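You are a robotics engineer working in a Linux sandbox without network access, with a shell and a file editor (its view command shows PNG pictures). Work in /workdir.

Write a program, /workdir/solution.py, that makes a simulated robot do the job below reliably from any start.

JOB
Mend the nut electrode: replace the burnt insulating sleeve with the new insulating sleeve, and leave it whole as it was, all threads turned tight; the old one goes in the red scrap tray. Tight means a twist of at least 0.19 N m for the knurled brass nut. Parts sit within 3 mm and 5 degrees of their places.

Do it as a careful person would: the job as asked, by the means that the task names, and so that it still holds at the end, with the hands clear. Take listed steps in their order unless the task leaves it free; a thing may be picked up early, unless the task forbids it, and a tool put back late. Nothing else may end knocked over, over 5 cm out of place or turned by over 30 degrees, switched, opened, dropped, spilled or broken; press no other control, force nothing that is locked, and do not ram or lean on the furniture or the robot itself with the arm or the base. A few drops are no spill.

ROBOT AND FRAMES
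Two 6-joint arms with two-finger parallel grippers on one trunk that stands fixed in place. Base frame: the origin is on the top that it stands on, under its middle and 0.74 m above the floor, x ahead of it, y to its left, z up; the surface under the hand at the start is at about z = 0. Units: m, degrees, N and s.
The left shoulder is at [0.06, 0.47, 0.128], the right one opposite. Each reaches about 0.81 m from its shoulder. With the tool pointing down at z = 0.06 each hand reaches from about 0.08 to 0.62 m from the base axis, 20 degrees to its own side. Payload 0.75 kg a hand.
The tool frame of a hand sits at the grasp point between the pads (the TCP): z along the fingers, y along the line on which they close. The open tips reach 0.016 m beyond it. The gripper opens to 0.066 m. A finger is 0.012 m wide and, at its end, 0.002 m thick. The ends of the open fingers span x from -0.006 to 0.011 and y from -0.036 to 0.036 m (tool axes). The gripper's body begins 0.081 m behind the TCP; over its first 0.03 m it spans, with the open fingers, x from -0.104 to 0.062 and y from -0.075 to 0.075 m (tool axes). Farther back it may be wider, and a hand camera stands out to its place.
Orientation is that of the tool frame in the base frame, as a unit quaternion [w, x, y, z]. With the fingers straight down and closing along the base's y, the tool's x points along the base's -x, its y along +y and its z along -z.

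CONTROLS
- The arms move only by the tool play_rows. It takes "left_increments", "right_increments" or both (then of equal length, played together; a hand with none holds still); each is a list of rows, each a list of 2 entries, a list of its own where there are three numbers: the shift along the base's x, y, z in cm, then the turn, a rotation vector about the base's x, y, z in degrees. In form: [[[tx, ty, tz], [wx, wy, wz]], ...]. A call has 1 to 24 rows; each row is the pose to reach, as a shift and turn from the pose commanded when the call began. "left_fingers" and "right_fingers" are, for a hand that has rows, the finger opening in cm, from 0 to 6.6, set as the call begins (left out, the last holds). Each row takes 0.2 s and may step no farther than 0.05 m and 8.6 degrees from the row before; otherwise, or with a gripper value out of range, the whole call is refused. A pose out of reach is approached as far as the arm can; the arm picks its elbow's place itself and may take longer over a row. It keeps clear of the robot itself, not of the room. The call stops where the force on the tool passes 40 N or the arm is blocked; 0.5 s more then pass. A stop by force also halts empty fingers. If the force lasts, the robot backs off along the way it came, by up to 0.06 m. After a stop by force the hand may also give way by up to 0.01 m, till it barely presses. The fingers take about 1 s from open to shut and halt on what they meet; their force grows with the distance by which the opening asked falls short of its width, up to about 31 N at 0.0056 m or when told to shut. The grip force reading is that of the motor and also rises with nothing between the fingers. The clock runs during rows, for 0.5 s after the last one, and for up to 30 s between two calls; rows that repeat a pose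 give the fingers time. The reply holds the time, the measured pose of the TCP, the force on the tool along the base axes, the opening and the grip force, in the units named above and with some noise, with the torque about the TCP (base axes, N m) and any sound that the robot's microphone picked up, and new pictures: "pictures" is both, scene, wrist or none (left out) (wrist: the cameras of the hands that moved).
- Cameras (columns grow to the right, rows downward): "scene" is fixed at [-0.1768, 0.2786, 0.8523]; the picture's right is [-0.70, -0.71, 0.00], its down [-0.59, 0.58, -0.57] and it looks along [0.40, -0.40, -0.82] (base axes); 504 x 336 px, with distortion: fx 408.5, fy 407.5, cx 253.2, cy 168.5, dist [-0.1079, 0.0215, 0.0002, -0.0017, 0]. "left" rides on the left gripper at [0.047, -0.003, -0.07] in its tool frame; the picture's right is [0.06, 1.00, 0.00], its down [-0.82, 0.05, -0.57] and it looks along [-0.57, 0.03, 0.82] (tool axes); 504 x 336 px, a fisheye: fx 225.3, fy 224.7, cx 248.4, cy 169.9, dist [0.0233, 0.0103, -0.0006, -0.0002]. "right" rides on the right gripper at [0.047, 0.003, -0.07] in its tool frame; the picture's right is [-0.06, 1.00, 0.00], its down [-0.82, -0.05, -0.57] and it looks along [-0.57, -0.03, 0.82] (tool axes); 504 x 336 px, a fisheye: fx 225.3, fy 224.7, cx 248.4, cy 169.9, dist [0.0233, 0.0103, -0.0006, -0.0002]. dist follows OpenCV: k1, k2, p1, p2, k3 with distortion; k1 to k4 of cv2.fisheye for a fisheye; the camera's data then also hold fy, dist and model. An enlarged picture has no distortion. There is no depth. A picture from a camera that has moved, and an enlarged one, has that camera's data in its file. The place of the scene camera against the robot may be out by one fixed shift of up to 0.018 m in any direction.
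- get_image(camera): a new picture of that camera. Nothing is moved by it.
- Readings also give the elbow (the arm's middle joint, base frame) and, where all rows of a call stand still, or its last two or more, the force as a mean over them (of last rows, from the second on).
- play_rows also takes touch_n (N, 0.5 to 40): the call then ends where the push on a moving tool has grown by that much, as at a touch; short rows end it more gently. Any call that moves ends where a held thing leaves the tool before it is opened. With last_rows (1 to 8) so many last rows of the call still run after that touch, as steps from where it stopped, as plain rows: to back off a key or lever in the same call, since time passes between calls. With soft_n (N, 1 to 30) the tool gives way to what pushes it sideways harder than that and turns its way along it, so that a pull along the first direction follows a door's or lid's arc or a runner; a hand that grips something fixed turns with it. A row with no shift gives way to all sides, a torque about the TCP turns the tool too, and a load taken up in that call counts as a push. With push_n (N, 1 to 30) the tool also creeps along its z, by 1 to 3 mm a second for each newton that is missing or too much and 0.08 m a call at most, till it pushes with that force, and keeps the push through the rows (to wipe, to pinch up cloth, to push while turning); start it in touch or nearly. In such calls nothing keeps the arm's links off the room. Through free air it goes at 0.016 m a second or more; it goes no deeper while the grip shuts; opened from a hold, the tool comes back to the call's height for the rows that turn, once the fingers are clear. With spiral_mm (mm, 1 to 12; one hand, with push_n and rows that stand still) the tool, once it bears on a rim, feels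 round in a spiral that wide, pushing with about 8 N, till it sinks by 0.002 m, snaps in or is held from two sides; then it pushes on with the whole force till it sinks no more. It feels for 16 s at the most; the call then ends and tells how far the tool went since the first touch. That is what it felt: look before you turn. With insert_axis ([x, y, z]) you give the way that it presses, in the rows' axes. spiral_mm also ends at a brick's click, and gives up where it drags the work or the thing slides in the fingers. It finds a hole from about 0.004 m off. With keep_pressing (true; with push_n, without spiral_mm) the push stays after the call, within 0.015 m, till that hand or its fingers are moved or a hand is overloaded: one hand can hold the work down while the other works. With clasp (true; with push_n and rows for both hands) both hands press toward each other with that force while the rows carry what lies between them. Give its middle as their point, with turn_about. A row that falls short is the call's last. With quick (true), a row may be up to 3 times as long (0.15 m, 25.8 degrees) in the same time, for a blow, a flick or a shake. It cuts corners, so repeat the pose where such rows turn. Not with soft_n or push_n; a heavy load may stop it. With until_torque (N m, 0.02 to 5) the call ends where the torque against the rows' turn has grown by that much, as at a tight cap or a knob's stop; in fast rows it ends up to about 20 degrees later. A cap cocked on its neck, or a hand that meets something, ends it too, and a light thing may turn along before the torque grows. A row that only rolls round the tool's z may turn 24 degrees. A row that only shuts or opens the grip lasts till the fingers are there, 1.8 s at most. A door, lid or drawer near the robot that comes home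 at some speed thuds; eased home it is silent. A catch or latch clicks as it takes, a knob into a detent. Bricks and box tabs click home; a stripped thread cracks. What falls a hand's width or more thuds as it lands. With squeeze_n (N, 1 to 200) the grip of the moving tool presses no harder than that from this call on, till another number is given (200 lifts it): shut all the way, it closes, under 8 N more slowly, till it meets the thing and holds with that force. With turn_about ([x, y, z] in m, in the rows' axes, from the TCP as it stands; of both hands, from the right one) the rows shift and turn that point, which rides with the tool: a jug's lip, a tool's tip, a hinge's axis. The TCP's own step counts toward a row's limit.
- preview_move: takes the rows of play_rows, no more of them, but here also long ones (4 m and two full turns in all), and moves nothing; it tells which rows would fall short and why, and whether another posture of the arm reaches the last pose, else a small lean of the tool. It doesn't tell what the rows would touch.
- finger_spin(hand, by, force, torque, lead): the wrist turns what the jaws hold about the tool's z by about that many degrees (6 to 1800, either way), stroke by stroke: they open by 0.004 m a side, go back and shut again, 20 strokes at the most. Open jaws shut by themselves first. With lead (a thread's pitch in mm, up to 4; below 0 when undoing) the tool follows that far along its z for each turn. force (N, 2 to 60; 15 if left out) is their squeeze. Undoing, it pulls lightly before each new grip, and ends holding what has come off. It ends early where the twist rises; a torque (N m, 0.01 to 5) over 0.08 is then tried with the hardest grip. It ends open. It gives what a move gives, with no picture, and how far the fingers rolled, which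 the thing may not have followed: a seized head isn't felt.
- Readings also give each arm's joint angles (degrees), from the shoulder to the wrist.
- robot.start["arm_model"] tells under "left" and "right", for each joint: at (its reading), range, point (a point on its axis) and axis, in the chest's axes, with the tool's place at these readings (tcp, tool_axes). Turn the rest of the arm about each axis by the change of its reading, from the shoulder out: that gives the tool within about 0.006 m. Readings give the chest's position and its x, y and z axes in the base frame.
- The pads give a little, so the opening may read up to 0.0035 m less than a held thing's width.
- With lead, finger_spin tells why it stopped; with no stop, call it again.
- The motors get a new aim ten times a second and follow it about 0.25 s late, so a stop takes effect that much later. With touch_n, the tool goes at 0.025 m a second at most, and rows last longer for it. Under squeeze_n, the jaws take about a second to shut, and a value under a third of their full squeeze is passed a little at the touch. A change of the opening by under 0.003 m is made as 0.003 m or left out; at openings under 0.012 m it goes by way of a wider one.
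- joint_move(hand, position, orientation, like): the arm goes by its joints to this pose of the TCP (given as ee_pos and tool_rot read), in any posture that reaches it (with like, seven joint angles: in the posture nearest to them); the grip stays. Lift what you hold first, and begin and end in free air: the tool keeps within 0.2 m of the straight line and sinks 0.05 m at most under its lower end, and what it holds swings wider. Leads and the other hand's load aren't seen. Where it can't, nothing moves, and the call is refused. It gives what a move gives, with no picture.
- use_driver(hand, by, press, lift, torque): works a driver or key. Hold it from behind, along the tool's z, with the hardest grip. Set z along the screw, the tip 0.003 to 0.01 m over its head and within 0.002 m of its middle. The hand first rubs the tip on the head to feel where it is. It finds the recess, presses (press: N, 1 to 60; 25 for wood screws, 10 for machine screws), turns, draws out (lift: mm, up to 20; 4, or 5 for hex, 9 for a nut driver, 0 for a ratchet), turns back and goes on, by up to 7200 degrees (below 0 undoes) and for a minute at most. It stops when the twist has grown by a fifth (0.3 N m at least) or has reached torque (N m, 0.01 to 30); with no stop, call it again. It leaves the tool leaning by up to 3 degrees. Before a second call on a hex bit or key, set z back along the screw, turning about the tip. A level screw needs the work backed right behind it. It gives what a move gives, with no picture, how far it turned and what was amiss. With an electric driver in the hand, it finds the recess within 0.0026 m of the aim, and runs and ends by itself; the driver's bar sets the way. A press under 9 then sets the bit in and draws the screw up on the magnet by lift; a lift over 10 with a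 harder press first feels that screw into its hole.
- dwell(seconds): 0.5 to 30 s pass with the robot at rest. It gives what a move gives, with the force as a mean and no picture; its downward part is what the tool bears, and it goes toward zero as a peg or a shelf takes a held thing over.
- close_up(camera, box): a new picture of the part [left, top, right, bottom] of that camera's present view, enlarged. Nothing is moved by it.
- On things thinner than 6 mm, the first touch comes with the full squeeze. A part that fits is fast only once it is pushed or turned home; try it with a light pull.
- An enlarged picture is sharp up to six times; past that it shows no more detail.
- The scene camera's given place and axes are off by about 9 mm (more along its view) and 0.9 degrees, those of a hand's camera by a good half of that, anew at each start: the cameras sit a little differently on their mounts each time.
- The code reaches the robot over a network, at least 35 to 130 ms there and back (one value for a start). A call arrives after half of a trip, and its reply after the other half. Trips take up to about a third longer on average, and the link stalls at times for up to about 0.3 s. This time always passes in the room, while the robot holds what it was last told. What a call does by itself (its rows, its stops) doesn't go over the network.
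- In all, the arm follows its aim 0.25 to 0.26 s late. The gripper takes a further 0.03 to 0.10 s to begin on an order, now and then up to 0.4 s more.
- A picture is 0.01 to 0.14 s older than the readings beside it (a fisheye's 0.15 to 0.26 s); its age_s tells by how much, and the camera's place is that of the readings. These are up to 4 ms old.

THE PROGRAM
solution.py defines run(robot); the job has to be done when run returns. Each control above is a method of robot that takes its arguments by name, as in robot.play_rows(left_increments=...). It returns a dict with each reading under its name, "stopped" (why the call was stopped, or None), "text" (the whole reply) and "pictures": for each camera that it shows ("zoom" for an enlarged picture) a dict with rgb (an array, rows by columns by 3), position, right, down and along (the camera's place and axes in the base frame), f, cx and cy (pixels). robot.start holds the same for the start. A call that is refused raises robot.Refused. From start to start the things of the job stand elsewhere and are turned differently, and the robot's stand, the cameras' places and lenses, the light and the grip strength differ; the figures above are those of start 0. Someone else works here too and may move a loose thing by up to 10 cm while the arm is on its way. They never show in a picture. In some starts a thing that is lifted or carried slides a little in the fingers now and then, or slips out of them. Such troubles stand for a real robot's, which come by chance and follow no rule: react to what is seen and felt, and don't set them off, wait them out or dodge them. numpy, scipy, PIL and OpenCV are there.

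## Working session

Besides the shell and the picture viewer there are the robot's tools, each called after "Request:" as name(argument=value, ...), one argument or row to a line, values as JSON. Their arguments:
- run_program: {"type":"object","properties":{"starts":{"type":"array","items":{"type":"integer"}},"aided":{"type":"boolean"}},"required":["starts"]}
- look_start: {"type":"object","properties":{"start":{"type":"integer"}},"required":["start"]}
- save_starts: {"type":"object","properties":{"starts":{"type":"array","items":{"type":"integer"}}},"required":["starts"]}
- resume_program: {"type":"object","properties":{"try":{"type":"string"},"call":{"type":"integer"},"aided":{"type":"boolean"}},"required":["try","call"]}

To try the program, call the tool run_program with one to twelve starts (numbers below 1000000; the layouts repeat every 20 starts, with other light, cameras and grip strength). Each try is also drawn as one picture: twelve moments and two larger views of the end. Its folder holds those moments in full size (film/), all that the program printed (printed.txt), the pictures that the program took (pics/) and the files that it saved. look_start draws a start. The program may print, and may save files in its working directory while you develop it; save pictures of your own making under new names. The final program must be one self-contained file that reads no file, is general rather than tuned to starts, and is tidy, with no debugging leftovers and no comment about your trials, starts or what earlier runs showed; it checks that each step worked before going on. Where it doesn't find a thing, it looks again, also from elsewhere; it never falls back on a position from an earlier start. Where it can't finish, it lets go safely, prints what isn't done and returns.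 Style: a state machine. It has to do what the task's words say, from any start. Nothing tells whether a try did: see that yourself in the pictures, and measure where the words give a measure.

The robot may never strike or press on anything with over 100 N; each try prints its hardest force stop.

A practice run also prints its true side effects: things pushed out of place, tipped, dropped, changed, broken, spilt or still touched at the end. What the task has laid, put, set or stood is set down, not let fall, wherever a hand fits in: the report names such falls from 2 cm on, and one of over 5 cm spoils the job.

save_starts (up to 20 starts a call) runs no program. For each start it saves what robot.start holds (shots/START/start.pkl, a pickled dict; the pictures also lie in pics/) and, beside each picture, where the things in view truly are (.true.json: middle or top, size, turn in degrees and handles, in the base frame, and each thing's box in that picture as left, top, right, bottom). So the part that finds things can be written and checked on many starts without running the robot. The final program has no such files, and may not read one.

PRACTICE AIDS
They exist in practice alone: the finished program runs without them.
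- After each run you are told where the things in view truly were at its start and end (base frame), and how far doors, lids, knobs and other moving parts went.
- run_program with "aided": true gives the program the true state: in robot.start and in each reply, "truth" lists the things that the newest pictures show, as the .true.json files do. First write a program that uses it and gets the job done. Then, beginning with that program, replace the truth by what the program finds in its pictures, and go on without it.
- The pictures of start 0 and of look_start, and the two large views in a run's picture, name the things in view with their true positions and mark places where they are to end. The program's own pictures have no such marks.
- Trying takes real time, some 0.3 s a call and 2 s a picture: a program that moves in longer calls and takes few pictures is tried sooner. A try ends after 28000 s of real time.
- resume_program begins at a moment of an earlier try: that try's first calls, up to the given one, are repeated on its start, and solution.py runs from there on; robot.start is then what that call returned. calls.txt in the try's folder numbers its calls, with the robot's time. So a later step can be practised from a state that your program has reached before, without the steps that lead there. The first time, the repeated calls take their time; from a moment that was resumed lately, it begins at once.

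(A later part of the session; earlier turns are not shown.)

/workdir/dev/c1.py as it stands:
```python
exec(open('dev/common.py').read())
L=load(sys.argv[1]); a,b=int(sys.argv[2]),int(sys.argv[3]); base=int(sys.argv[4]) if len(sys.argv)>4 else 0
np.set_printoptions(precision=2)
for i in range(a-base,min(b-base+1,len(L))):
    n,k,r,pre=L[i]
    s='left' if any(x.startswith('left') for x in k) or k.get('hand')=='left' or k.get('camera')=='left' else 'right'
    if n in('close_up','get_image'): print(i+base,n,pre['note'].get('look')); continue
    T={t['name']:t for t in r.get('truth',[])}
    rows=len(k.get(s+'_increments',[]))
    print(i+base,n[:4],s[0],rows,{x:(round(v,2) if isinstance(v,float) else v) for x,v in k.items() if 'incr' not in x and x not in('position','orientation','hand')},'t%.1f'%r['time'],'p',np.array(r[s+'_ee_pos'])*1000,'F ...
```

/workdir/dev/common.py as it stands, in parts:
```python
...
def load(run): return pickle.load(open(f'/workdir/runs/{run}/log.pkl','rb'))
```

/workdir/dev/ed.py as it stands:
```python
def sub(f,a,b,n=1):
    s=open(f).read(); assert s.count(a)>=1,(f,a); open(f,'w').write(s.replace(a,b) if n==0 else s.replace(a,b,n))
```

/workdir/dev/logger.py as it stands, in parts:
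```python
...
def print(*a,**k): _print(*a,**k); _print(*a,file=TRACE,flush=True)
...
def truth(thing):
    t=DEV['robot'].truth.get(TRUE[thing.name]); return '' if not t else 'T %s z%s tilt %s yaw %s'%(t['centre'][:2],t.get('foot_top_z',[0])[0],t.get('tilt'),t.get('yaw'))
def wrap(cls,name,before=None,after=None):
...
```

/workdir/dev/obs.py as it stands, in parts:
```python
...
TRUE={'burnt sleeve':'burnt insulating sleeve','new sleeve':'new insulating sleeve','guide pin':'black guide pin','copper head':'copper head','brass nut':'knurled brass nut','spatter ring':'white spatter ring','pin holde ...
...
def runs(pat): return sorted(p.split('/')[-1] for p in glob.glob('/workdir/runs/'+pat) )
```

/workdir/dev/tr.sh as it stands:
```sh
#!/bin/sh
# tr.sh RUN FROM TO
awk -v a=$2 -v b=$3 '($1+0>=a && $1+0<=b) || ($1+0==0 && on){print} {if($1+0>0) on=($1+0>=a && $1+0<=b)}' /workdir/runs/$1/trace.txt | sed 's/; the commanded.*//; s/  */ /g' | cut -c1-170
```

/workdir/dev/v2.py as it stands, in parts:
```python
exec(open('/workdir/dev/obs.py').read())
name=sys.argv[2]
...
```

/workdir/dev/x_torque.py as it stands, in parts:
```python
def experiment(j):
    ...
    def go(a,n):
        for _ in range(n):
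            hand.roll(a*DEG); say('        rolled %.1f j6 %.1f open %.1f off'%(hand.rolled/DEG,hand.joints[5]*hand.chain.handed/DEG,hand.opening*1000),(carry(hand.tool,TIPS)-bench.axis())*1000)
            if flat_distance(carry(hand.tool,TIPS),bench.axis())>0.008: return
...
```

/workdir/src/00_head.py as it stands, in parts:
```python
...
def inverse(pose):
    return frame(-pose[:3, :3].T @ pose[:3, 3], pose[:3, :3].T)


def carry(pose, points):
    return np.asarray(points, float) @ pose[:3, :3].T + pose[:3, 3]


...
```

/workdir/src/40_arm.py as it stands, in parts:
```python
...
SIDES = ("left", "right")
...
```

Request:
run_program(
  starts=[121,122,124,126,127,128,130,131,132,133,134,137],
  aided=true,
)

```text
start 121: the program ran to its end; ended at 614 s after 481 calls; force stops 0; side effects: el nut is still touched; picture: runs/021_start121/film.png
truly, at the start (base frame, m): new insulating sleeve middle [0.206, 0.153, 0.019], turned 129.0 degrees; black guide pin middle [0.3, -0.03, 0.096], turned -90.0 degrees; copper head middle [0.3, -0.03, 0.087], turned -90.0 degrees; white spatter ring middle [0.3, -0.03, 0.087], turned -90.0 degrees; knurled brass nut middle [0.3, -0.03, 0.07], turned -90.0 degrees; scrap top [0.208, -0.194, 0.004], turned -93.0 degrees; leaflet middle [0.515, 0.068, 0.133], turned -81.0 degrees; pin holder middle [0.32, 0.11, 0.011], turned -90.0 degrees; red scrap tray middle [0.208, -0.194, 0.015], turned -93.0 degrees
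truly, at the end (base frame, m): new insulating sleeve middle [0.3, -0.03, 0.069], turned 128.0 degrees; black guide pin middle [0.3, -0.03, 0.096], turned -149.0 degrees; copper head middle [0.3, -0.03, 0.087], turned -90.0 degrees; white spatter ring middle [0.342, -0.15, 0.007], turned 167.0 degrees; knurled brass nut middle [0.3, -0.03, 0.076], turned -116.0 degrees; burnt insulating sleeve middle [0.218, -0.194, 0.023], turned -91.0 degrees; scrap top [0.208, -0.194, 0.004], turned -93.0 degrees; pin holder middle [0.32, 0.109, 0.011], turned -90.0 degrees; red scrap tray middle [0.208, -0.194, 0.015], turned -93.0 degrees; leaflet middle [0.515, 0.068, 0.133], turned -81.0 degrees
Traceback (most recent call last):
  File "solution.py", line 1661, in run
    else: j.run()
          ~~~~~^^
  File "solution.py", line 1239, in run
    state = state()
  File "solution.py", line 1603, in g
    r=f(self,*a,**k)
  File "solution.py", line 1518, in tighten
    free += [hand.twist] * running
            ~~~~~~~~~~~~~^~~~~~~~~
TypeError: can't multiply sequence by non-int of type 'numpy.bool'

real time 800

start 122: the program ran to its end; ended at 600 s after 454 calls; force stops 0; side effects: el nut is still touched; picture: runs/021_start122/film.png
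truly, at the start (base frame, m): new insulating sleeve middle [0.059, 0.12, 0.019], turned 69.0 degrees; black guide pin middle [0.25, 0.02, 0.096], turned -90.0 degrees; copper head middle [0.25, 0.02, 0.087], turned -90.0 degrees; white spatter ring middle [0.25, 0.02, 0.087], turned -90.0 degrees; knurled brass nut middle [0.25, 0.02, 0.07], turned -90.0 degrees; scrap top [0.106, -0.243, 0.004], turned -81.0 degrees; leaflet middle [0.461, 0.01, 0.133], turned -88.0 degrees; pin holder middle [0.27, 0.16, 0.011], turned -90.0 degrees; red scrap tray middle [0.106, -0.243, 0.015], turned -81.0 degrees
truly, at the end (base frame, m): new insulating sleeve middle [0.25, 0.02, 0.069], turned 19.0 degrees; black guide pin middle [0.25, 0.02, 0.096], turned -87.0 degrees; copper head middle [0.25, 0.02, 0.087], turned -89.0 degrees; white spatter ring middle [0.134, 0.072, 0.007], turned -115.0 degrees; knurled brass nut middle [0.25, 0.02, 0.076], turned -134.0 degrees; burnt insulating sleeve middle [0.096, -0.219, 0.023], turned -78.0 degrees; scrap top [0.106, -0.243, 0.004], turned -81.0 degrees; pin holder middle [0.27, 0.16, 0.011], turned -90.0 degrees; leaflet middle [0.461, 0.01, 0.133], turned -88.0 degrees; red scrap tray middle [0.106, -0.243, 0.015], turned -81.0 degrees
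Traceback (most recent call last):
  File "solution.py", line 1661, in run
    else: j.run()
          ~~~~~^^
  File "solution.py", line 1239, in run
    state = state()
  File "solution.py", line 1603, in g
    r=f(self,*a,**k)
  File "solution.py", line 1518, in tighten
    free += [hand.twist] * running
            ~~~~~~~~~~~~~^~~~~~~~~
TypeError: can't multiply sequence by non-int of type 'numpy.bool'

real time 741

start 124: the program ran to its end; ended at 567 s after 464 calls; force stops 0; side effects: el nut is still touched; picture: runs/021_start124/film.png
truly, at the start (base frame, m): new insulating sleeve middle [0.203, 0.157, 0.019], turned 107.0 degrees; black guide pin middle [0.25, -0.03, 0.096], turned -90.0 degrees; copper head middle [0.25, -0.03, 0.087], turned -90.0 degrees; white spatter ring middle [0.25, -0.03, 0.087], turned -90.0 degrees; knurled brass nut middle [0.25, -0.03, 0.07], turned -90.0 degrees; scrap top [0.217, -0.231, 0.004], turned -107.0 degrees; pin holder middle [0.27, 0.11, 0.011], turned -90.0 degrees; leaflet middle [0.447, -0.116, 0.133], turned -83.0 degrees; red scrap tray middle [0.217, -0.231, 0.015], turned -107.0 degrees
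truly, at the end (base frame, m): new insulating sleeve middle [0.25, -0.03, 0.069], turned 102.0 degrees; black guide pin middle [0.249, -0.03, 0.096], turned -102.0 degrees; copper head middle [0.25, -0.03, 0.087], turned -91.0 degrees; white spatter ring middle [0.147, -0.106, 0.007], turned -4.0 degrees; knurled brass nut middle [0.25, -0.03, 0.076], turned -97.0 degrees; burnt insulating sleeve middle [0.228, -0.223, 0.023], turned -98.0 degrees; scrap top [0.217, -0.231, 0.004], turned -107.0 degrees; pin holder middle [0.27, 0.109, 0.011], turned -90.0 degrees; leaflet middle [0.447, -0.116, 0.133], turned -83.0 degrees; red scrap tray middle [0.217, -0.231, 0.015], turned -107.0 degrees
Traceback (most recent call last):
  File "solution.py", line 1661, in run
    else: j.run()
          ~~~~~^^
  File "solution.py", line 1239, in run
    state = state()
  File "solution.py", line 1603, in g
    r=f(self,*a,**k)
  File "solution.py", line 1518, in tighten
    free += [hand.twist] * running
            ~~~~~~~~~~~~~^~~~~~~~~
TypeError: can't multiply sequence by non-int of type 'numpy.bool'

real time 708

start 126: the program ran to its end; ended at 557 s after 445 calls; force stops 0; side effects: el nut is still touched; picture: runs/021_start126/film.png
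truly, at the start (base frame, m): new insulating sleeve middle [0.153, 0.082, 0.019], turned -97.0 degrees; black guide pin middle [0.25, 0.02, 0.096], turned -90.0 degrees; copper head middle [0.25, 0.02, 0.087], turned -90.0 degrees; white spatter ring middle [0.25, 0.02, 0.087], turned -90.0 degrees; knurled brass nut middle [0.25, 0.02, 0.07], turned -90.0 degrees; scrap top [0.228, -0.249, 0.004], turned -82.0 degrees; leaflet middle [0.428, 0.112, 0.133], turned -90.0 degrees; pin holder middle [0.27, 0.16, 0.011], turned -90.0 degrees; red scrap tray middle [0.228, -0.249, 0.015], turned -82.0 degrees
truly, at the end (base frame, m): new insulating sleeve middle [0.25, 0.02, 0.069], turned -120.0 degrees; black guide pin middle [0.25, 0.021, 0.096], turned -92.0 degrees; copper head middle [0.25, 0.021, 0.087], turned -69.0 degrees; white spatter ring middle [0.207, 0.144, 0.007], turned 179.0 degrees; knurled brass nut middle [0.25, 0.02, 0.076], turned -122.0 degrees; burnt insulating sleeve middle [0.244, -0.232, 0.023], turned -108.0 degrees; scrap top [0.228, -0.249, 0.004], turned -82.0 degrees; pin holder middle [0.271, 0.159, 0.011], turned -90.0 degrees; leaflet middle [0.428, 0.112, 0.133], turned -90.0 degrees; red scrap tray middle [0.228, -0.249, 0.015], turned -82.0 degrees
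Traceback (most recent call last):
  File "solution.py", line 1661, in run
    else: j.run()
          ~~~~~^^
  File "solution.py", line 1239, in run
    state = state()
  File "solution.py", line 1603, in g
    r=f(self,*a,**k)
  File "solution.py", line 1518, in tighten
    free += [hand.twist] * running
            ~~~~~~~~~~~~~^~~~~~~~~
TypeError: can't multiply sequence by non-int of type 'numpy.bool'

real time 722

start 127: the program ran to its end; ended at 551 s after 446 calls; force stops 0; side effects: el nut is still touched; picture: runs/021_start127/film.png
truly, at the start (base frame, m): new insulating sleeve middle [0.105, 0.043, 0.019], turned -129.0 degrees; black guide pin middle [0.2, 0.02, 0.096], turned -90.0 degrees; copper head middle [0.2, 0.02, 0.087], turned -90.0 degrees; white spatter ring middle [0.2, 0.02, 0.087], turned -90.0 degrees; knurled brass nut middle [0.2, 0.02, 0.07], turned -90.0 degrees; scrap top [0.147, -0.287, 0.004], turned -115.0 degrees; leaflet middle [0.439, 0.082, 0.133], turned -87.0 degrees; pin holder middle [0.22, 0.16, 0.011], turned -90.0 degrees; red scrap tray middle [0.147, -0.287, 0.015], turned -115.0 degrees
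truly, at the end (base frame, m): new insulating sleeve middle [0.2, 0.02, 0.069], turned 136.0 degrees; black guide pin middle [0.2, 0.02, 0.096], turned -90.0 degrees; copper head middle [0.2, 0.02, 0.087], turned -89.0 degrees; white spatter ring middle [0.126, 0.124, 0.007], turned -156.0 degrees; knurled brass nut middle [0.2, 0.02, 0.076], turned -162.0 degrees; burnt insulating sleeve middle [0.157, -0.262, 0.023], turned -99.0 degrees; scrap top [0.148, -0.286, 0.004], turned -115.0 degrees; pin holder middle [0.22, 0.159, 0.011], turned -90.0 degrees; leaflet middle [0.439, 0.082, 0.133], turned -87.0 degrees; red scrap tray middle [0.148, -0.286, 0.015], turned -115.0 degrees
Traceback (most recent call last):
  File "solution.py", line 1661, in run
    else: j.run()
          ~~~~~^^
  File "solution.py", line 1239, in run
    state = state()
  File "solution.py", line 1603, in g
    r=f(self,*a,**k)
  File "solution.py", line 1518, in tighten
    free += [hand.twist] * running
            ~~~~~~~~~~~~~^~~~~~~~~
TypeError: can't multiply sequence by non-int of type 'numpy.bool'

real time 718

start 128: the program ran to its end; ended at 618 s after 470 calls; force stops 0; side effects: el nut is still touched; picture: runs/021_start128/film.png
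truly, at the start (base frame, m): new insulating sleeve middle [0.221, 0.185, 0.019], turned 81.0 degrees; black guide pin middle [0.25, 0.02, 0.096], turned -90.0 degrees; copper head middle [0.25, 0.02, 0.087], turned -90.0 degrees; white spatter ring middle [0.25, 0.02, 0.087], turned -90.0 degrees; knurled brass nut middle [0.25, 0.02, 0.07], turned -90.0 degrees; scrap top [0.166, -0.162, 0.004], turned -113.0 degrees; pin holder middle [0.27, 0.16, 0.011], turned -90.0 degrees; leaflet middle [0.486, -0.056, 0.133], turned -94.0 degrees; red scrap tray middle [0.166, -0.162, 0.015], turned -113.0 degrees
truly, at the end (base frame, m): new insulating sleeve middle [0.25, 0.02, 0.069], turned 40.0 degrees; black guide pin middle [0.25, 0.021, 0.096], turned -91.0 degrees; copper head middle [0.25, 0.02, 0.087], turned -90.0 degrees; white spatter ring middle [0.132, 0.066, 0.007], turned -117.0 degrees; knurled brass nut middle [0.25, 0.02, 0.076], turned -119.0 degrees; burnt insulating sleeve middle [0.169, -0.167, 0.023], turned -91.0 degrees; scrap top [0.166, -0.162, 0.004], turned -113.0 degrees; pin holder middle [0.27, 0.16, 0.011], turned -90.0 degrees; red scrap tray middle [0.166, -0.162, 0.015], turned -113.0 degrees; leaflet middle [0.486, -0.056, 0.133], turned -94.0 degrees
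Traceback (most recent call last):
  File "solution.py", line 1661, in run
    else: j.run()
          ~~~~~^^
  File "solution.py", line 1239, in run
    state = state()
  File "solution.py", line 1603, in g
    r=f(self,*a,**k)
  File "solution.py", line 1518, in tighten
    free += [hand.twist] * running
            ~~~~~~~~~~~~~^~~~~~~~~
TypeError: can't multiply sequence by non-int of type 'numpy.bool'

real time 854

start 130: the program ran to its end; ended at 300 s after 220 calls; force stops 0; side effects: el head is still touched; picture: runs/021_start130/film.png
truly, at the start (base frame, m): new insulating sleeve middle [0.145, 0.088, 0.019], turned 96.0 degrees; black guide pin middle [0.3, 0.02, 0.096], turned -90.0 degrees; copper head middle [0.3, 0.02, 0.087], turned -90.0 degrees; white spatter ring middle [0.3, 0.02, 0.087], turned -90.0 degrees; knurled brass nut middle [0.3, 0.02, 0.07], turned -90.0 degrees; scrap top [0.216, -0.177, 0.004], turned -52.0 degrees; leaflet middle [0.491, 0.119, 0.133], turned -99.0 degrees; pin holder middle [0.32, 0.16, 0.011], turned -90.0 degrees; red scrap tray middle [0.216, -0.177, 0.015], turned -52.0 degrees
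truly, at the end (base frame, m): new insulating sleeve middle [0.145, 0.088, 0.019], turned 96.0 degrees; black guide pin middle [0.3, 0.023, 0.097], turned -89.0 degrees; copper head middle [0.264, 0.197, 0.028], turned -85.0 degrees; white spatter ring middle [0.24, 0.129, 0.007], turned -165.0 degrees; knurled brass nut middle [0.172, 0.013, 0.01], turned -108.0 degrees; burnt insulating sleeve middle [0.3, 0.021, 0.07], turned -90.0 degrees; scrap top [0.216, -0.177, 0.004], turned -52.0 degrees; pin holder middle [0.32, 0.16, 0.011], turned -90.0 degrees; leaflet middle [0.491, 0.119, 0.133], turned -99.0 degrees; red scrap tray middle [0.216, -0.177, 0.015], turned -52.0 degrees
park: the copper head doesn't show in the fingers
park: the copper head doesn't show in the fingers
park: the copper head doesn't show in the fingers
park: the copper head doesn't show in the fingers
finish: the copper head doesn't show in the fingers
Not done: the new sleeve isn't fitted; the copper head isn't fitted; the brass nut isn't fitted; the spatter ring isn't fitted; the burnt sleeve isn't in the tray; the nut isn't tight
real time 638

start 131: the program ran to its end; ended at 193 s after 140 calls; force stops 0; side effects: none; picture: runs/021_start131/film.png
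truly, at the start (base frame, m): new insulating sleeve middle [0.158, 0.043, 0.019], turned 157.0 degrees; black guide pin middle [0.3, 0.02, 0.096], turned -90.0 degrees; copper head middle [0.3, 0.02, 0.087], turned -90.0 degrees; white spatter ring middle [0.3, 0.02, 0.087], turned -90.0 degrees; knurled brass nut middle [0.3, 0.02, 0.07], turned -90.0 degrees; scrap top [0.135, -0.162, 0.004], turned -122.0 degrees; leaflet middle [0.497, -0.103, 0.133], turned -97.0 degrees; pin holder middle [0.32, 0.16, 0.011], turned -90.0 degrees; red scrap tray middle [0.135, -0.162, 0.015], turned -122.0 degrees
truly, at the end (base frame, m): new insulating sleeve middle [0.158, 0.043, 0.019], turned 157.0 degrees; black guide pin middle [0.3, 0.02, 0.096], turned -90.0 degrees; copper head middle [0.301, 0.021, 0.087], turned -90.0 degrees; white spatter ring middle [0.301, 0.021, 0.087], turned -90.0 degrees; knurled brass nut middle [0.3, 0.02, 0.07], turned -90.0 degrees; scrap top [0.135, -0.162, 0.004], turned -122.0 degrees; leaflet middle [0.497, -0.103, 0.133], turned -97.0 degrees; pin holder middle [0.32, 0.16, 0.011], turned -90.0 degrees
lift_clear: the left hand was stopped: stopped in row 2 (left hand): the held thing left the tool; the commanded pose is now the measured one
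recover: the left hand was stopped: stopped in row 3 (left hand): the held thing left the tool; the commanded pose is now the measured one
search: can't find the spatter ring
unscrew: the brass nut isn't where it should be
unscrew: the brass nut isn't where it should be
unscrew: the brass nut isn't where it should be
unscrew: the brass nut isn't where it should be
Not done: the new sleeve isn't fitted; the spatter ring isn't fitted; the burnt sleeve isn't in the tray
real time 390

start 132: the program ran to its end; ended at 584 s after 467 calls; force stops 0; side effects: el nut is still touched; picture: runs/021_start132/film.png
truly, at the start (base frame, m): new insulating sleeve middle [0.327, 0.039, 0.019], turned 58.0 degrees; black guide pin middle [0.25, 0.02, 0.096], turned -90.0 degrees; copper head middle [0.25, 0.02, 0.087], turned -90.0 degrees; white spatter ring middle [0.25, 0.02, 0.087], turned -90.0 degrees; knurled brass nut middle [0.25, 0.02, 0.07], turned -90.0 degrees; scrap top [0.272, -0.207, 0.004], turned -96.0 degrees; red scrap tray middle [0.272, -0.207, 0.015], turned -96.0 degrees; pin holder middle [0.27, 0.16, 0.011], turned -90.0 degrees; leaflet middle [0.479, 0.115, 0.133], turned -86.0 degrees
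truly, at the end (base frame, m): new insulating sleeve middle [0.25, 0.02, 0.069], turned 4.0 degrees; black guide pin middle [0.25, 0.02, 0.096], turned -89.0 degrees; copper head middle [0.25, 0.02, 0.087], turned -90.0 degrees; white spatter ring middle [0.132, 0.065, 0.007], turned -118.0 degrees; knurled brass nut middle [0.25, 0.02, 0.076], turned -123.0 degrees; burnt insulating sleeve middle [0.249, -0.219, 0.023], turned -108.0 degrees; scrap top [0.272, -0.207, 0.004], turned -96.0 degrees; pin holder middle [0.27, 0.159, 0.011], turned -91.0 degrees; leaflet middle [0.479, 0.115, 0.133], turned -86.0 degrees; red scrap tray middle [0.272, -0.207, 0.015], turned -96.0 degrees
holster: the pin holder isn't where it should be
pick_up: the new sleeve isn't where it should be
Traceback (most recent call last):
  File "solution.py", line 1661, in run
    else: j.run()
          ~~~~~^^
  File "solution.py", line 1239, in run
    state = state()
  File "solution.py", line 1603, in g
    r=f(self,*a,**k)
  File "solution.py", line 1518, in tighten
    free += [hand.twist] * running
            ~~~~~~~~~~~~~^~~~~~~~~
TypeError: can't multiply sequence by non-int of type 'numpy.bool'

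real time 779

start 133: the program ran to its end; ended at 578 s after 453 calls; force stops 0; side effects: el nut is still touched; picture: runs/021_start133/film.png
truly, at the start (base frame, m): new insulating sleeve middle [0.035, 0.114, 0.019], turned -56.0 degrees; black guide pin middle [0.15, 0.02, 0.096], turned -90.0 degrees; copper head middle [0.15, 0.02, 0.087], turned -90.0 degrees; white spatter ring middle [0.15, 0.02, 0.087], turned -90.0 degrees; knurled brass nut middle [0.15, 0.02, 0.07], turned -90.0 degrees; scrap top [0.107, -0.156, 0.004], turned -115.0 degrees; leaflet middle [0.341, 0.07, 0.133], turned -86.0 degrees; pin holder middle [0.17, 0.16, 0.011], turned -90.0 degrees; red scrap tray middle [0.107, -0.156, 0.015], turned -115.0 degrees
truly, at the end (base frame, m): new insulating sleeve middle [0.15, 0.02, 0.069], turned -116.0 degrees; black guide pin middle [0.15, 0.02, 0.096], turned -94.0 degrees; copper head middle [0.15, 0.02, 0.087], turned 162.0 degrees; white spatter ring middle [0.101, 0.139, 0.007], turned -5.0 degrees; knurled brass nut middle [0.15, 0.02, 0.076], turned -140.0 degrees; burnt insulating sleeve middle [0.104, -0.153, 0.023], turned -86.0 degrees; scrap top [0.107, -0.156, 0.004], turned -115.0 degrees; pin holder middle [0.17, 0.161, 0.011], turned -89.0 degrees; leaflet middle [0.341, 0.07, 0.133], turned -86.0 degrees; red scrap tray middle [0.107, -0.156, 0.015], turned -115.0 degrees
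Traceback (most recent call last):
  File "solution.py", line 1661, in run
    else: j.run()
          ~~~~~^^
  File "solution.py", line 1239, in run
    state = state()
  File "solution.py", line 1603, in g
    r=f(self,*a,**k)
  File "solution.py", line 1518, in tighten
    free += [hand.twist] * running
            ~~~~~~~~~~~~~^~~~~~~~~
TypeError: can't multiply sequence by non-int of type 'numpy.bool'

real time 772

start 134: the program ran to its end; ended at 470 s after 367 calls; force stops 0; side effects: none; picture: runs/021_start134/film.png
truly, at the start (base frame, m): new insulating sleeve middle [0.082, 0.006, 0.019], turned -145.0 degrees; black guide pin middle [0.3, -0.03, 0.096], turned -90.0 degrees; copper head middle [0.3, -0.03, 0.087], turned -90.0 degrees; white spatter ring middle [0.3, -0.03, 0.087], turned -90.0 degrees; knurled brass nut middle [0.3, -0.03, 0.07], turned -90.0 degrees; scrap top [0.202, -0.185, 0.004], turned -93.0 degrees; pin holder middle [0.32, 0.11, 0.011], turned -90.0 degrees; leaflet middle [0.512, -0.008, 0.133], turned -93.0 degrees; red scrap tray middle [0.202, -0.185, 0.015], turned -93.0 degrees
truly, at the end (base frame, m): new insulating sleeve middle [0.3, -0.03, 0.069], turned -80.0 degrees; black guide pin middle [0.216, 0.057, 0.028], turned -98.0 degrees; copper head middle [0.099, 0.065, 0.017], turned -59.0 degrees; white spatter ring middle [0.176, -0.054, 0.007], turned -60.0 degrees; knurled brass nut middle [0.322, -0.157, 0.01], turned -152.0 degrees; burnt insulating sleeve middle [0.204, -0.191, 0.023], turned -88.0 degrees; scrap top [0.202, -0.184, 0.004], turned -93.0 degrees; pin holder middle [0.32, 0.11, 0.011], turned -90.0 degrees; red scrap tray middle [0.202, -0.184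, 0.015], turned -93.0 degrees; leaflet middle [0.512, -0.008, 0.133], turned -93.0 degrees
fit: the left hand can't reach [ 0.3  -0.03  0.07]
fit: the left hand can't reach [ 0.3  -0.03  0.07]
fit: the left hand can't reach [ 0.3  -0.03  0.07]
fit: the left hand can't reach [ 0.3  -0.03  0.07]
Not done: the guide pin isn't fitted; the copper head isn't fitted; the brass nut isn't fitted; the spatter ring isn't fitted; the nut isn't tight
real time 745

start 137: the program ran to its end; ended at 563 s after 460 calls; force stops 0; side effects: el nut is still touched; picture: runs/021_start137/film.png
truly, at the start (base frame, m): new insulating sleeve middle [0.129, -0.052, 0.019], turned -131.0 degrees; black guide pin middle [0.3, 0.02, 0.096], turned -90.0 degrees; copper head middle [0.3, 0.02, 0.087], turned -90.0 degrees; white spatter ring middle [0.3, 0.02, 0.087], turned -90.0 degrees; knurled brass nut middle [0.3, 0.02, 0.07], turned -90.0 degrees; scrap top [0.39, -0.249, 0.004], turned -88.0 degrees; leaflet middle [0.484, 0.127, 0.133], turned -98.0 degrees; pin holder middle [0.32, 0.16, 0.011], turned -90.0 degrees; red scrap tray middle [0.39, -0.249, 0.015], turned -88.0 degrees
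truly, at the end (base frame, m): new insulating sleeve middle [0.3, 0.02, 0.069], turned -94.0 degrees; black guide pin middle [0.3, 0.02, 0.096], turned -76.0 degrees; copper head middle [0.3, 0.02, 0.087], turned -92.0 degrees; white spatter ring middle [0.174, -0.001, 0.007], turned -120.0 degrees; knurled brass nut middle [0.3, 0.02, 0.076], turned -93.0 degrees; burnt insulating sleeve middle [0.404, -0.242, 0.023], turned -121.0 degrees; scrap top [0.39, -0.249, 0.004], turned -88.0 degrees; pin holder middle [0.321, 0.16, 0.011], turned -90.0 degrees; leaflet middle [0.543, 0.158, 0.133], turned -120.0 degrees; red scrap tray middle [0.39, -0.249, 0.015], turned -88.0 degrees
pick_up: the new sleeve isn't where it should be
Traceback (most recent call last):
  File "solution.py", line 1661, in run
    else: j.run()
          ~~~~~^^
  File "solution.py", line 1239, in run
    state = state()
  File "solution.py", line 1603, in g
    r=f(self,*a,**k)
  File "solution.py", line 1518, in tighten
    free += [hand.twist] * running
            ~~~~~~~~~~~~~^~~~~~~~~
TypeError: can't multiply sequence by non-int of type 'numpy.bool'

real time 811
```

```bash
cd /workdir; python3 - <<'E'
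exec(open('dev/ed.py').read())
sub('src/70_job.py',"                free += [hand.twist] * running\n","                if running:\n                    free.append(hand.twist)\n")
E
cat > dev/h1.py <<'E'
# how the held thing sits in the fingers, by the truth, call by call; prints only changes
exec(open('/workdir/dev/obs.py').read())
np.set_printoptions(precision=1)
for run in runs(sys.argv[1]):
    L=load(run); last=None; lastT={}
    for i,(n,k,r,pre) in enumerate(L[:-1]):
        post=L[i+1][3]; held=None
        for s in SIDES:
            nm=pre.get(s,{}).get('load')
            if nm and post[s]['load']==nm:
                held=TRUE[nm]
                t=[t for t in r.get('truth',[]) if t['name']==held]
                if t and pre['state'] not in('unscrew','tighten'):
                    c=carry(inverse(post[s]['tool']),t[0]['centre'])*1000; tl=t[0]['tilt']
                    if last and last[0]==nm and (abs(c[2]-last[1][2])>2.2 or abs(tl-last[2])>2): print(run,i,pre['state'],nm,'slid',c-last[1],'tilt',last[2],'->',tl,'z',t[0]['foot_top_z'][0],'open %.1f'%(post[s]['opening']*1000),'t',r['time'])
                    last=(nm,c,tl)
        if not held: last=None
        for t in r.get('truth',[]):
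            if 'centre' in t:
                o=lastT.get(t['name'])
                if o and t['name']!=held and o[1]!=t['name'] and np.linalg.norm(np.subtract(o[0],t['centre']))>0.0075 and not any(TRUE.get(p.get(s,{}).get('load'))==t['name'] for p in (pre,post) for s in SIDES): print(run,i,pre['state'],t['name'],'MOVED',o[0],'->',t['centre'],'tilt',t['tilt'],'last seen',o[2],'t',r['time'])
                lastT[t['name']]=(t['centre'],held,i)
E
python3 dev/h1.py '021_*'; python3 dev/h1.py '019_*'
```

```text
021_start130 187 lift_clear copper head slid [-0.6 -0.3 11.2] tilt 1 -> 0 z 0.07 open 27.2 t 265.3
021_start130 197 park copper head slid [-2.6 -3.9 -1.2] tilt 0 -> 10 z 0.086 open 26.0 t 277.2
021_start131 61 lift_clear spatter ring slid [ 1.6 -0.4 18.9] tilt 1 -> 0 z 0.08 open 25.8 t 95.3
021_start133 232 holster guide pin slid [ 0.6 -0.   2.3] tilt 1 -> 1 z 0.068 open 7.5 t 321.6
021_start133 374 fit copper head slid [-1.3  0.9 -2.6] tilt 0 -> 0 z 0.137 open 26.2 t 494.6
021_start134 293 pick_up copper head MOVED [0.15, 0.012, 0.017] -> [0.099, 0.065, 0.017] tilt 0 last seen 292 t 383.4
021_start137 294 pick_up leaflet MOVED [0.485, 0.126, 0.133] -> [0.543, 0.158, 0.133] tilt 0 last seen 293 t 384.5
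```

```bash
cd /workdir && dev/tr.sh 021_start130 182 204; python3 dev/c1.py 021_start130 184 197 | cut -c1-130; python3 dev/c1.py 021_start131 58 64 | cut -c1-130; dev/tr.sh 021_start137 284 312;  dev/tr.sh 021_start134 284 300; dev/tr.sh 021_start132 225 240;  dev/tr.sh 021_start132 288 305
```

```text
 182 glide True 9 miss [-0.52 1.49 -1.69] push 2.0
 183 shut copper head 26.2 hold [ 0.93 0. 29.7 ] j [61.49 36.11 61.07 -2.63 87.23 -3.8 ]
 183 == lift_clear copper head t=262
 184 see copper head held 0.95 [ 0.12 -0.36 0.88 -0.08 0.17] at [303.88 12.67 70.88] T [0.3, 0.019] z0.07 tilt 0 yaw -89.0
 195 glide True 11 miss [ 0.2 -0.36 0.43] push -4.9
 196 == park copper head t=274
 196 heading -68 twist -15 gap 26 room gap 72 at [270. 195. 0.]
 199 see copper head held 0.30 [-0.49 -1.21 -0.98 -0.56 0.79] at [270.59 194.24 19.75] T [0.265, 0.198] z0.006 tilt 10 yaw -85.0
 200 see copper head held 0.42 [ 0.16 -1. -7.62 -7.38 -2.77] at [271.24 194.45 13.11] T [0.265, 0.198] z0.006 tilt 10 yaw -85.0
park: the copper head doesn't show in the fingers
 200 == recover copper head t=279
 202 == park copper head t=283
 202 heading -68 twist -15 gap 26 room gap 72 at [270. 195. 0.]
 204 see copper head held 0.29 [-0.63 -1.05 -0.52 -0.62 0.83] at [268.38 195.05 21.48] T [0.263, 0.198] z0.007 tilt 10 yaw -85.0
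184 close_up copper head
185 play l 2 {} t263.3 p [309.7  30.2 100.6] F [-0.2, -0.2, -3.4] M [-0.05, 0.0, 0.03] w 26.2 26.4 j [61.5 36.2 60.7 -2.7 88.1 -3.
186 play l 2 {} t264.3 p [309.5  30.2 104.5] F [0.4, -1.3, -3.5] M [-0.07, -0.02, 0.0] w 26.2 25.9 j [61.5 36.1 60.  -2.7 89.  -3.
187 play l 2 {} t265.3 p [310.5  28.8 109.7] F [-0.2, -1.7, -2.1] M [-0.01, 0.01, 0.02] w 27.2 0.1 j [61.5 36.1 59.  -2.7 89.7 -3.
188 play l 2 {} t266.3 p [309.9  29.4 113.3] F [-0.1, 0.5, -4.7] M [-0.05, -0.02, 0.03] w 26.2 25.8 j [61.5 36.1 58.3 -2.7 90.7 -3
189 play l 2 {} t267.3 p [309.9  29.4 118.8] F [0.6, -0.6, -3.5] M [-0.02, -0.03, 0.04] w 26.2 25.9 j [61.5 36.  57.5 -2.7 91.6 -3
190 play l 2 {} t268.3 p [309.9  29.7 123.2] F [0.2, -1.0, -3.3] M [-0.05, 0.02, 0.06] w 26.2 26.3 j [61.5 35.9 56.7 -2.7 92.5 -3.
191 play l 2 {} t269.3 p [310.4  29.1 128.3] F [-0.1, 0.2, -3.5] M [-0.02, -0.03, 0.06] w 26.2 26.5 j [61.5 36.  55.7 -2.7 93.3 -3
192 play l 2 {} t270.3 p [310.5  28.8 133.5] F [-0.6, -0.1, -3.1] M [-0.08, -0.03, 0.06] w 26.2 25.9 j [61.5 36.  54.7 -2.7 94.3 -
193 play l 2 {} t271.3 p [310.3  29.2 137.1] F [0.2, 0.0, -5.0] M [-0.02, -0.04, 0.06] w 26.2 26.2 j [61.5 36.  54.  -2.7 95.1 -3.
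194 play l 2 {} t272.3 p [310.   29.3 142.3] F [1.8, -1.4, -2.4] M [0.04, -0.01, 0.05] w 26.2 25.8 j [61.5 35.5 53.8 -2.7 95.3 -3.
195 play l 2 {} t273.3 p [310.1  29.1 147.2] F [-0.3, 0.1, -4.9] M [-0.04, 0.01, 0.03] w 26.2 26.4 j [61.5 35.5 52.9 -2.7 96.2 -3.
196 play l 2 {} t274.3 p [310.   29.7 159.9] F [-3.0, 5.4, -3.2] M [-0.02, -0.01, 0.0] w 26.2 25.8 j [61.5 35.7 50.2 -2.7 98.8 -4.
197 play l 11 {} t277.2 p [273.7 207.7 128.9] F [3.1, -4.3, -1.3] M [0.03, 0.03, 0.06] w 26.0 25.9 j [ 52.7   1.9 107.1  -3.2  75.
58 play l 2 {} t91.8 p [299.5  17.4 107. ] F [-2.8, 5.8, -2.2] M [0.0, -0.02, -0.05] w 50.9 32.7 j [61.4 34.5 62.3  1.9 84.8  1.3]
59 play l 2 {} t92.8 p [299.4  17.6 111.8] F [-3.0, 6.3, -1.2] M [-0.06, -0.04, -0.02] w 50.9 32.9 j [61.4 34.7 60.9  1.9 86.2  1.
60 play l 2 {} t93.7 p [298.9  18.5 112.4] F [3.7, -7.0, 0.3] M [0.03, 0.01, 0.0] w 50.9 32.9 j [61.4 34.2 61.6  1.9 85.8  1.3]  [
61 play l 2 {} t95.3 p [300.1  16.9 118.3] F [0.9, -0.7, -1.2] M [-0.02, -0.06, 0.0] w 25.8 33.0 j [61.4 34.2 60.6  1.9 86.4  1.3]
62 play l 2 {'left_fingers': 0.0} t96.3 p [300.   16.9 118.3] F [0.2, -0.5, -0.2] M [-0.03, 0.0, -0.02] w 25.8 32.9 j [61.4 34.2 6
63 play l 3 {} t97.3 p [300.1  15.6 167.7] F [0.4, -0.5, -1.9] M [-0.06, 0.02, 0.07] w 0.0 20.1 j [61.4 32.8 53.5  1.9 93.2  1.3] 
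64 play l 2 {} t98.3 p [300.7  14.3 176.1] F [-1.1, 2.7, -2.8] M [-0.09, 0.02, -0.04] w 0.0 20.8 j [61.4 32.8 52.   1.9 94.1  1.3]
 287 glide False 12 miss [1.92 1.76 5.53] push 13.2
 290 == pick_up new sleeve t=372
 293 heading -35 twist -15 gap 157 room gap 22 at [505.91 307.86 0. ]
 295 see new sleeve 0.20 [-6.31 7.58 -0.1 -0.1 0.11] at [499.6 315.44 -0.1 ] T [0.129, -0.052] z0.0 tilt 0 yaw -131.0
pick_up: the new sleeve isn't where it should be
 295 == recover new sleeve t=384
 296 == search new sleeve t=386
 299 see new sleeve 0.80 [-3.69 -9.82 0.4 0.01 -0.02] at [129.31 -50.84 0.4 ] T [0.129, -0.052] z0.0 tilt 0 yaw -131.0
 299 look for new sleeve [129.31 -50.84] T [0.129, -0.052] z0.0 tilt 0 yaw -131.0
 299 == pick_up new sleeve t=389
 299 heading -97 twist -15 gap 30 room gap 135 at [129.31 -50.84 0. ]
 302 see new sleeve 0.98 [ 0.34 -0.82 0.86 -0.17 0.2 ] at [129.65 -51.66 0.86] T [0.129, -0.052] z0.0 tilt 0 yaw -131.0
 308 glide True 6 miss [ 0.71 -0.56 0.8 ] push 1.1
 309 shut new sleeve 16.7 hold [ 3.92 0. 43.23] j [ 81.34 40.36 63.83 2.32 76.8 -13.83]
 310 == fit new sleeve t=405
 310 heading -62 twist 0 gap -11 room gap 46 at [300.79 20.43 50. ]
 289 glide False 11 miss [0.82 0.46 6.32] push 15.8
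 292 == pick_up new sleeve t=380
 292 heading -2 twist -90 gap -12 room gap 104 at [79.18 -0.87 -0. ]
 294 see new sleeve 0.97 [ 2.31 5.58 -1.43 -0.24 -0.03] at [81.49 4.7 -1.43] T [0.082, 0.006] z0.0 tilt 0 yaw -145.0
 296 see new sleeve 0.98 [-0.13 0.04 -0.94 -0.19 -0.05] at [81.37 4.74 -0.94] T [0.082, 0.006] z0.0 tilt 0 yaw -145.0
 226 glide True 9 miss [-0.14 0.69 -0.29] push 1.7
 227 shut guide pin 7.4 hold [ 2.25 0. 48.25] j [69.58 29.88 68.79 -6.68 81.52 -0.75]
 227 == lift_clear guide pin t=309
 228 see guide pin held 0.89 [-0.43 0.02 0.07 0.49 0.83] at [254.32 19.14 68.07] T [0.251, 0.021] z0.068 tilt 0 yaw -90.0
 233 glide True 5 miss [ 0.41 -1.32 -0.52] push -2.5
 234 == holster guide pin t=316
 234 heading -58 twist -0 gap -13 room gap 87 at [258.85 149.41 4. ]
 237 see pin holder 0.38 [11.44 0.36 -0.21 -0.05 -0.01] at [270.29 149.77 -0.21] T [0.27, 0.16] z0.0 tilt 0 yaw -90.0
holster: the pin holder isn't where it should be
 237 == recover guide pin t=319
 239 == search guide pin t=322
 292 glide False 10 miss [-0. -0.29 6.64] push 8.9
 295 == pick_up new sleeve t=388
 298 heading 30 twist 90 gap 11 room gap 21 at [312.98 25.49 -0. ]
 300 see new sleeve 0.47 [ 5.32 0.13 1.1 -0.14 -0.18] at [318.3 25.62 1.1 ] T [0.327, 0.039] z0.0 tilt 0 yaw 58.0
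pick_up: the new sleeve isn't where it should be
 300 == recover new sleeve t=402
 301 == search new sleeve t=403
 304 see new sleeve 0.86 [ 2.85 -2.2 -3.44 0.08 0.02] at [329.63 36.78 -3.44] T [0.327, 0.039] z0.0 tilt 0 yaw 58.0
 304 look for new sleeve [329.63 36.78] T [0.327, 0.039] z0.0 tilt 0 yaw 58.0
 304 == pick_up new sleeve t=407
 304 heading -13 twist 45 gap 20 room gap 21 at [329.63 36.78 -0. ]
```

```bash
cd /workdir && ls && ls src dev runs | head -100 && wc -l src/*.py && cat mk.sh
```

```text
__pycache__
dev
mk.sh
mont.py
pics
runs
shots
solution.py
src
start0
dev:
c1.py
c2.py
c3.py
c4.py
c5.py
calls.py
common.py
e1.py
e10.py
e11.py
e12.py
e2.py
e3.py
e4.py
e5.py
e6.py
e7.py
e8.py
e9.py
ed.py
h1.py
j1.py
j2.py
j3.py
l1.py
l2.py
l3.py
logger.py
m1.py
m2.py
n1.py
n2.py
obs.py
old
pick.py
res.py
s1.py
s2.py
s3.py
s4.py
s5.py
s6.py
show.py
t1.py
t2.py
t3.py
tr.sh
v1.py
v2.py
x_survey.py
x_torque.py
xlib.py

runs:
002_start8
003_start8
004_start1
004_start8
005_start0
006_start0
006_start2
007_start2
008_start0
009_start0
010_start0
011_start0
012_start0
013_start0
013_start1
014_start0
015_start0
015_start20
015_start40
015_start60
016_start0
016_start20
016_start40
017_start0
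017_start13
017_start14
017_start2
018_start0
018_start13
018_start14
018_start3
018_start5
018_start9
019_start0
019_start13
019_start14
019_start3
019_start5
019_start9
020_start14
021_start121
021_start122
021_start124
021_start126
021_start127
   86 src/00_head.py
  117 src/10_shapes.py
   64 src/15_models.py
  167 src/20_vision.py
   79 src/25_scan.py
   64 src/30_chain.py
  268 src/40_arm.py
   88 src/50_bench.py
  281 src/60_hand.py
  357 src/70_job.py
 1571 total
#!/bin/sh
cd /workdir; cat src/*.py "$@" dev/logger.py > solution.py; python3 -m py_compile solution.py; date
```

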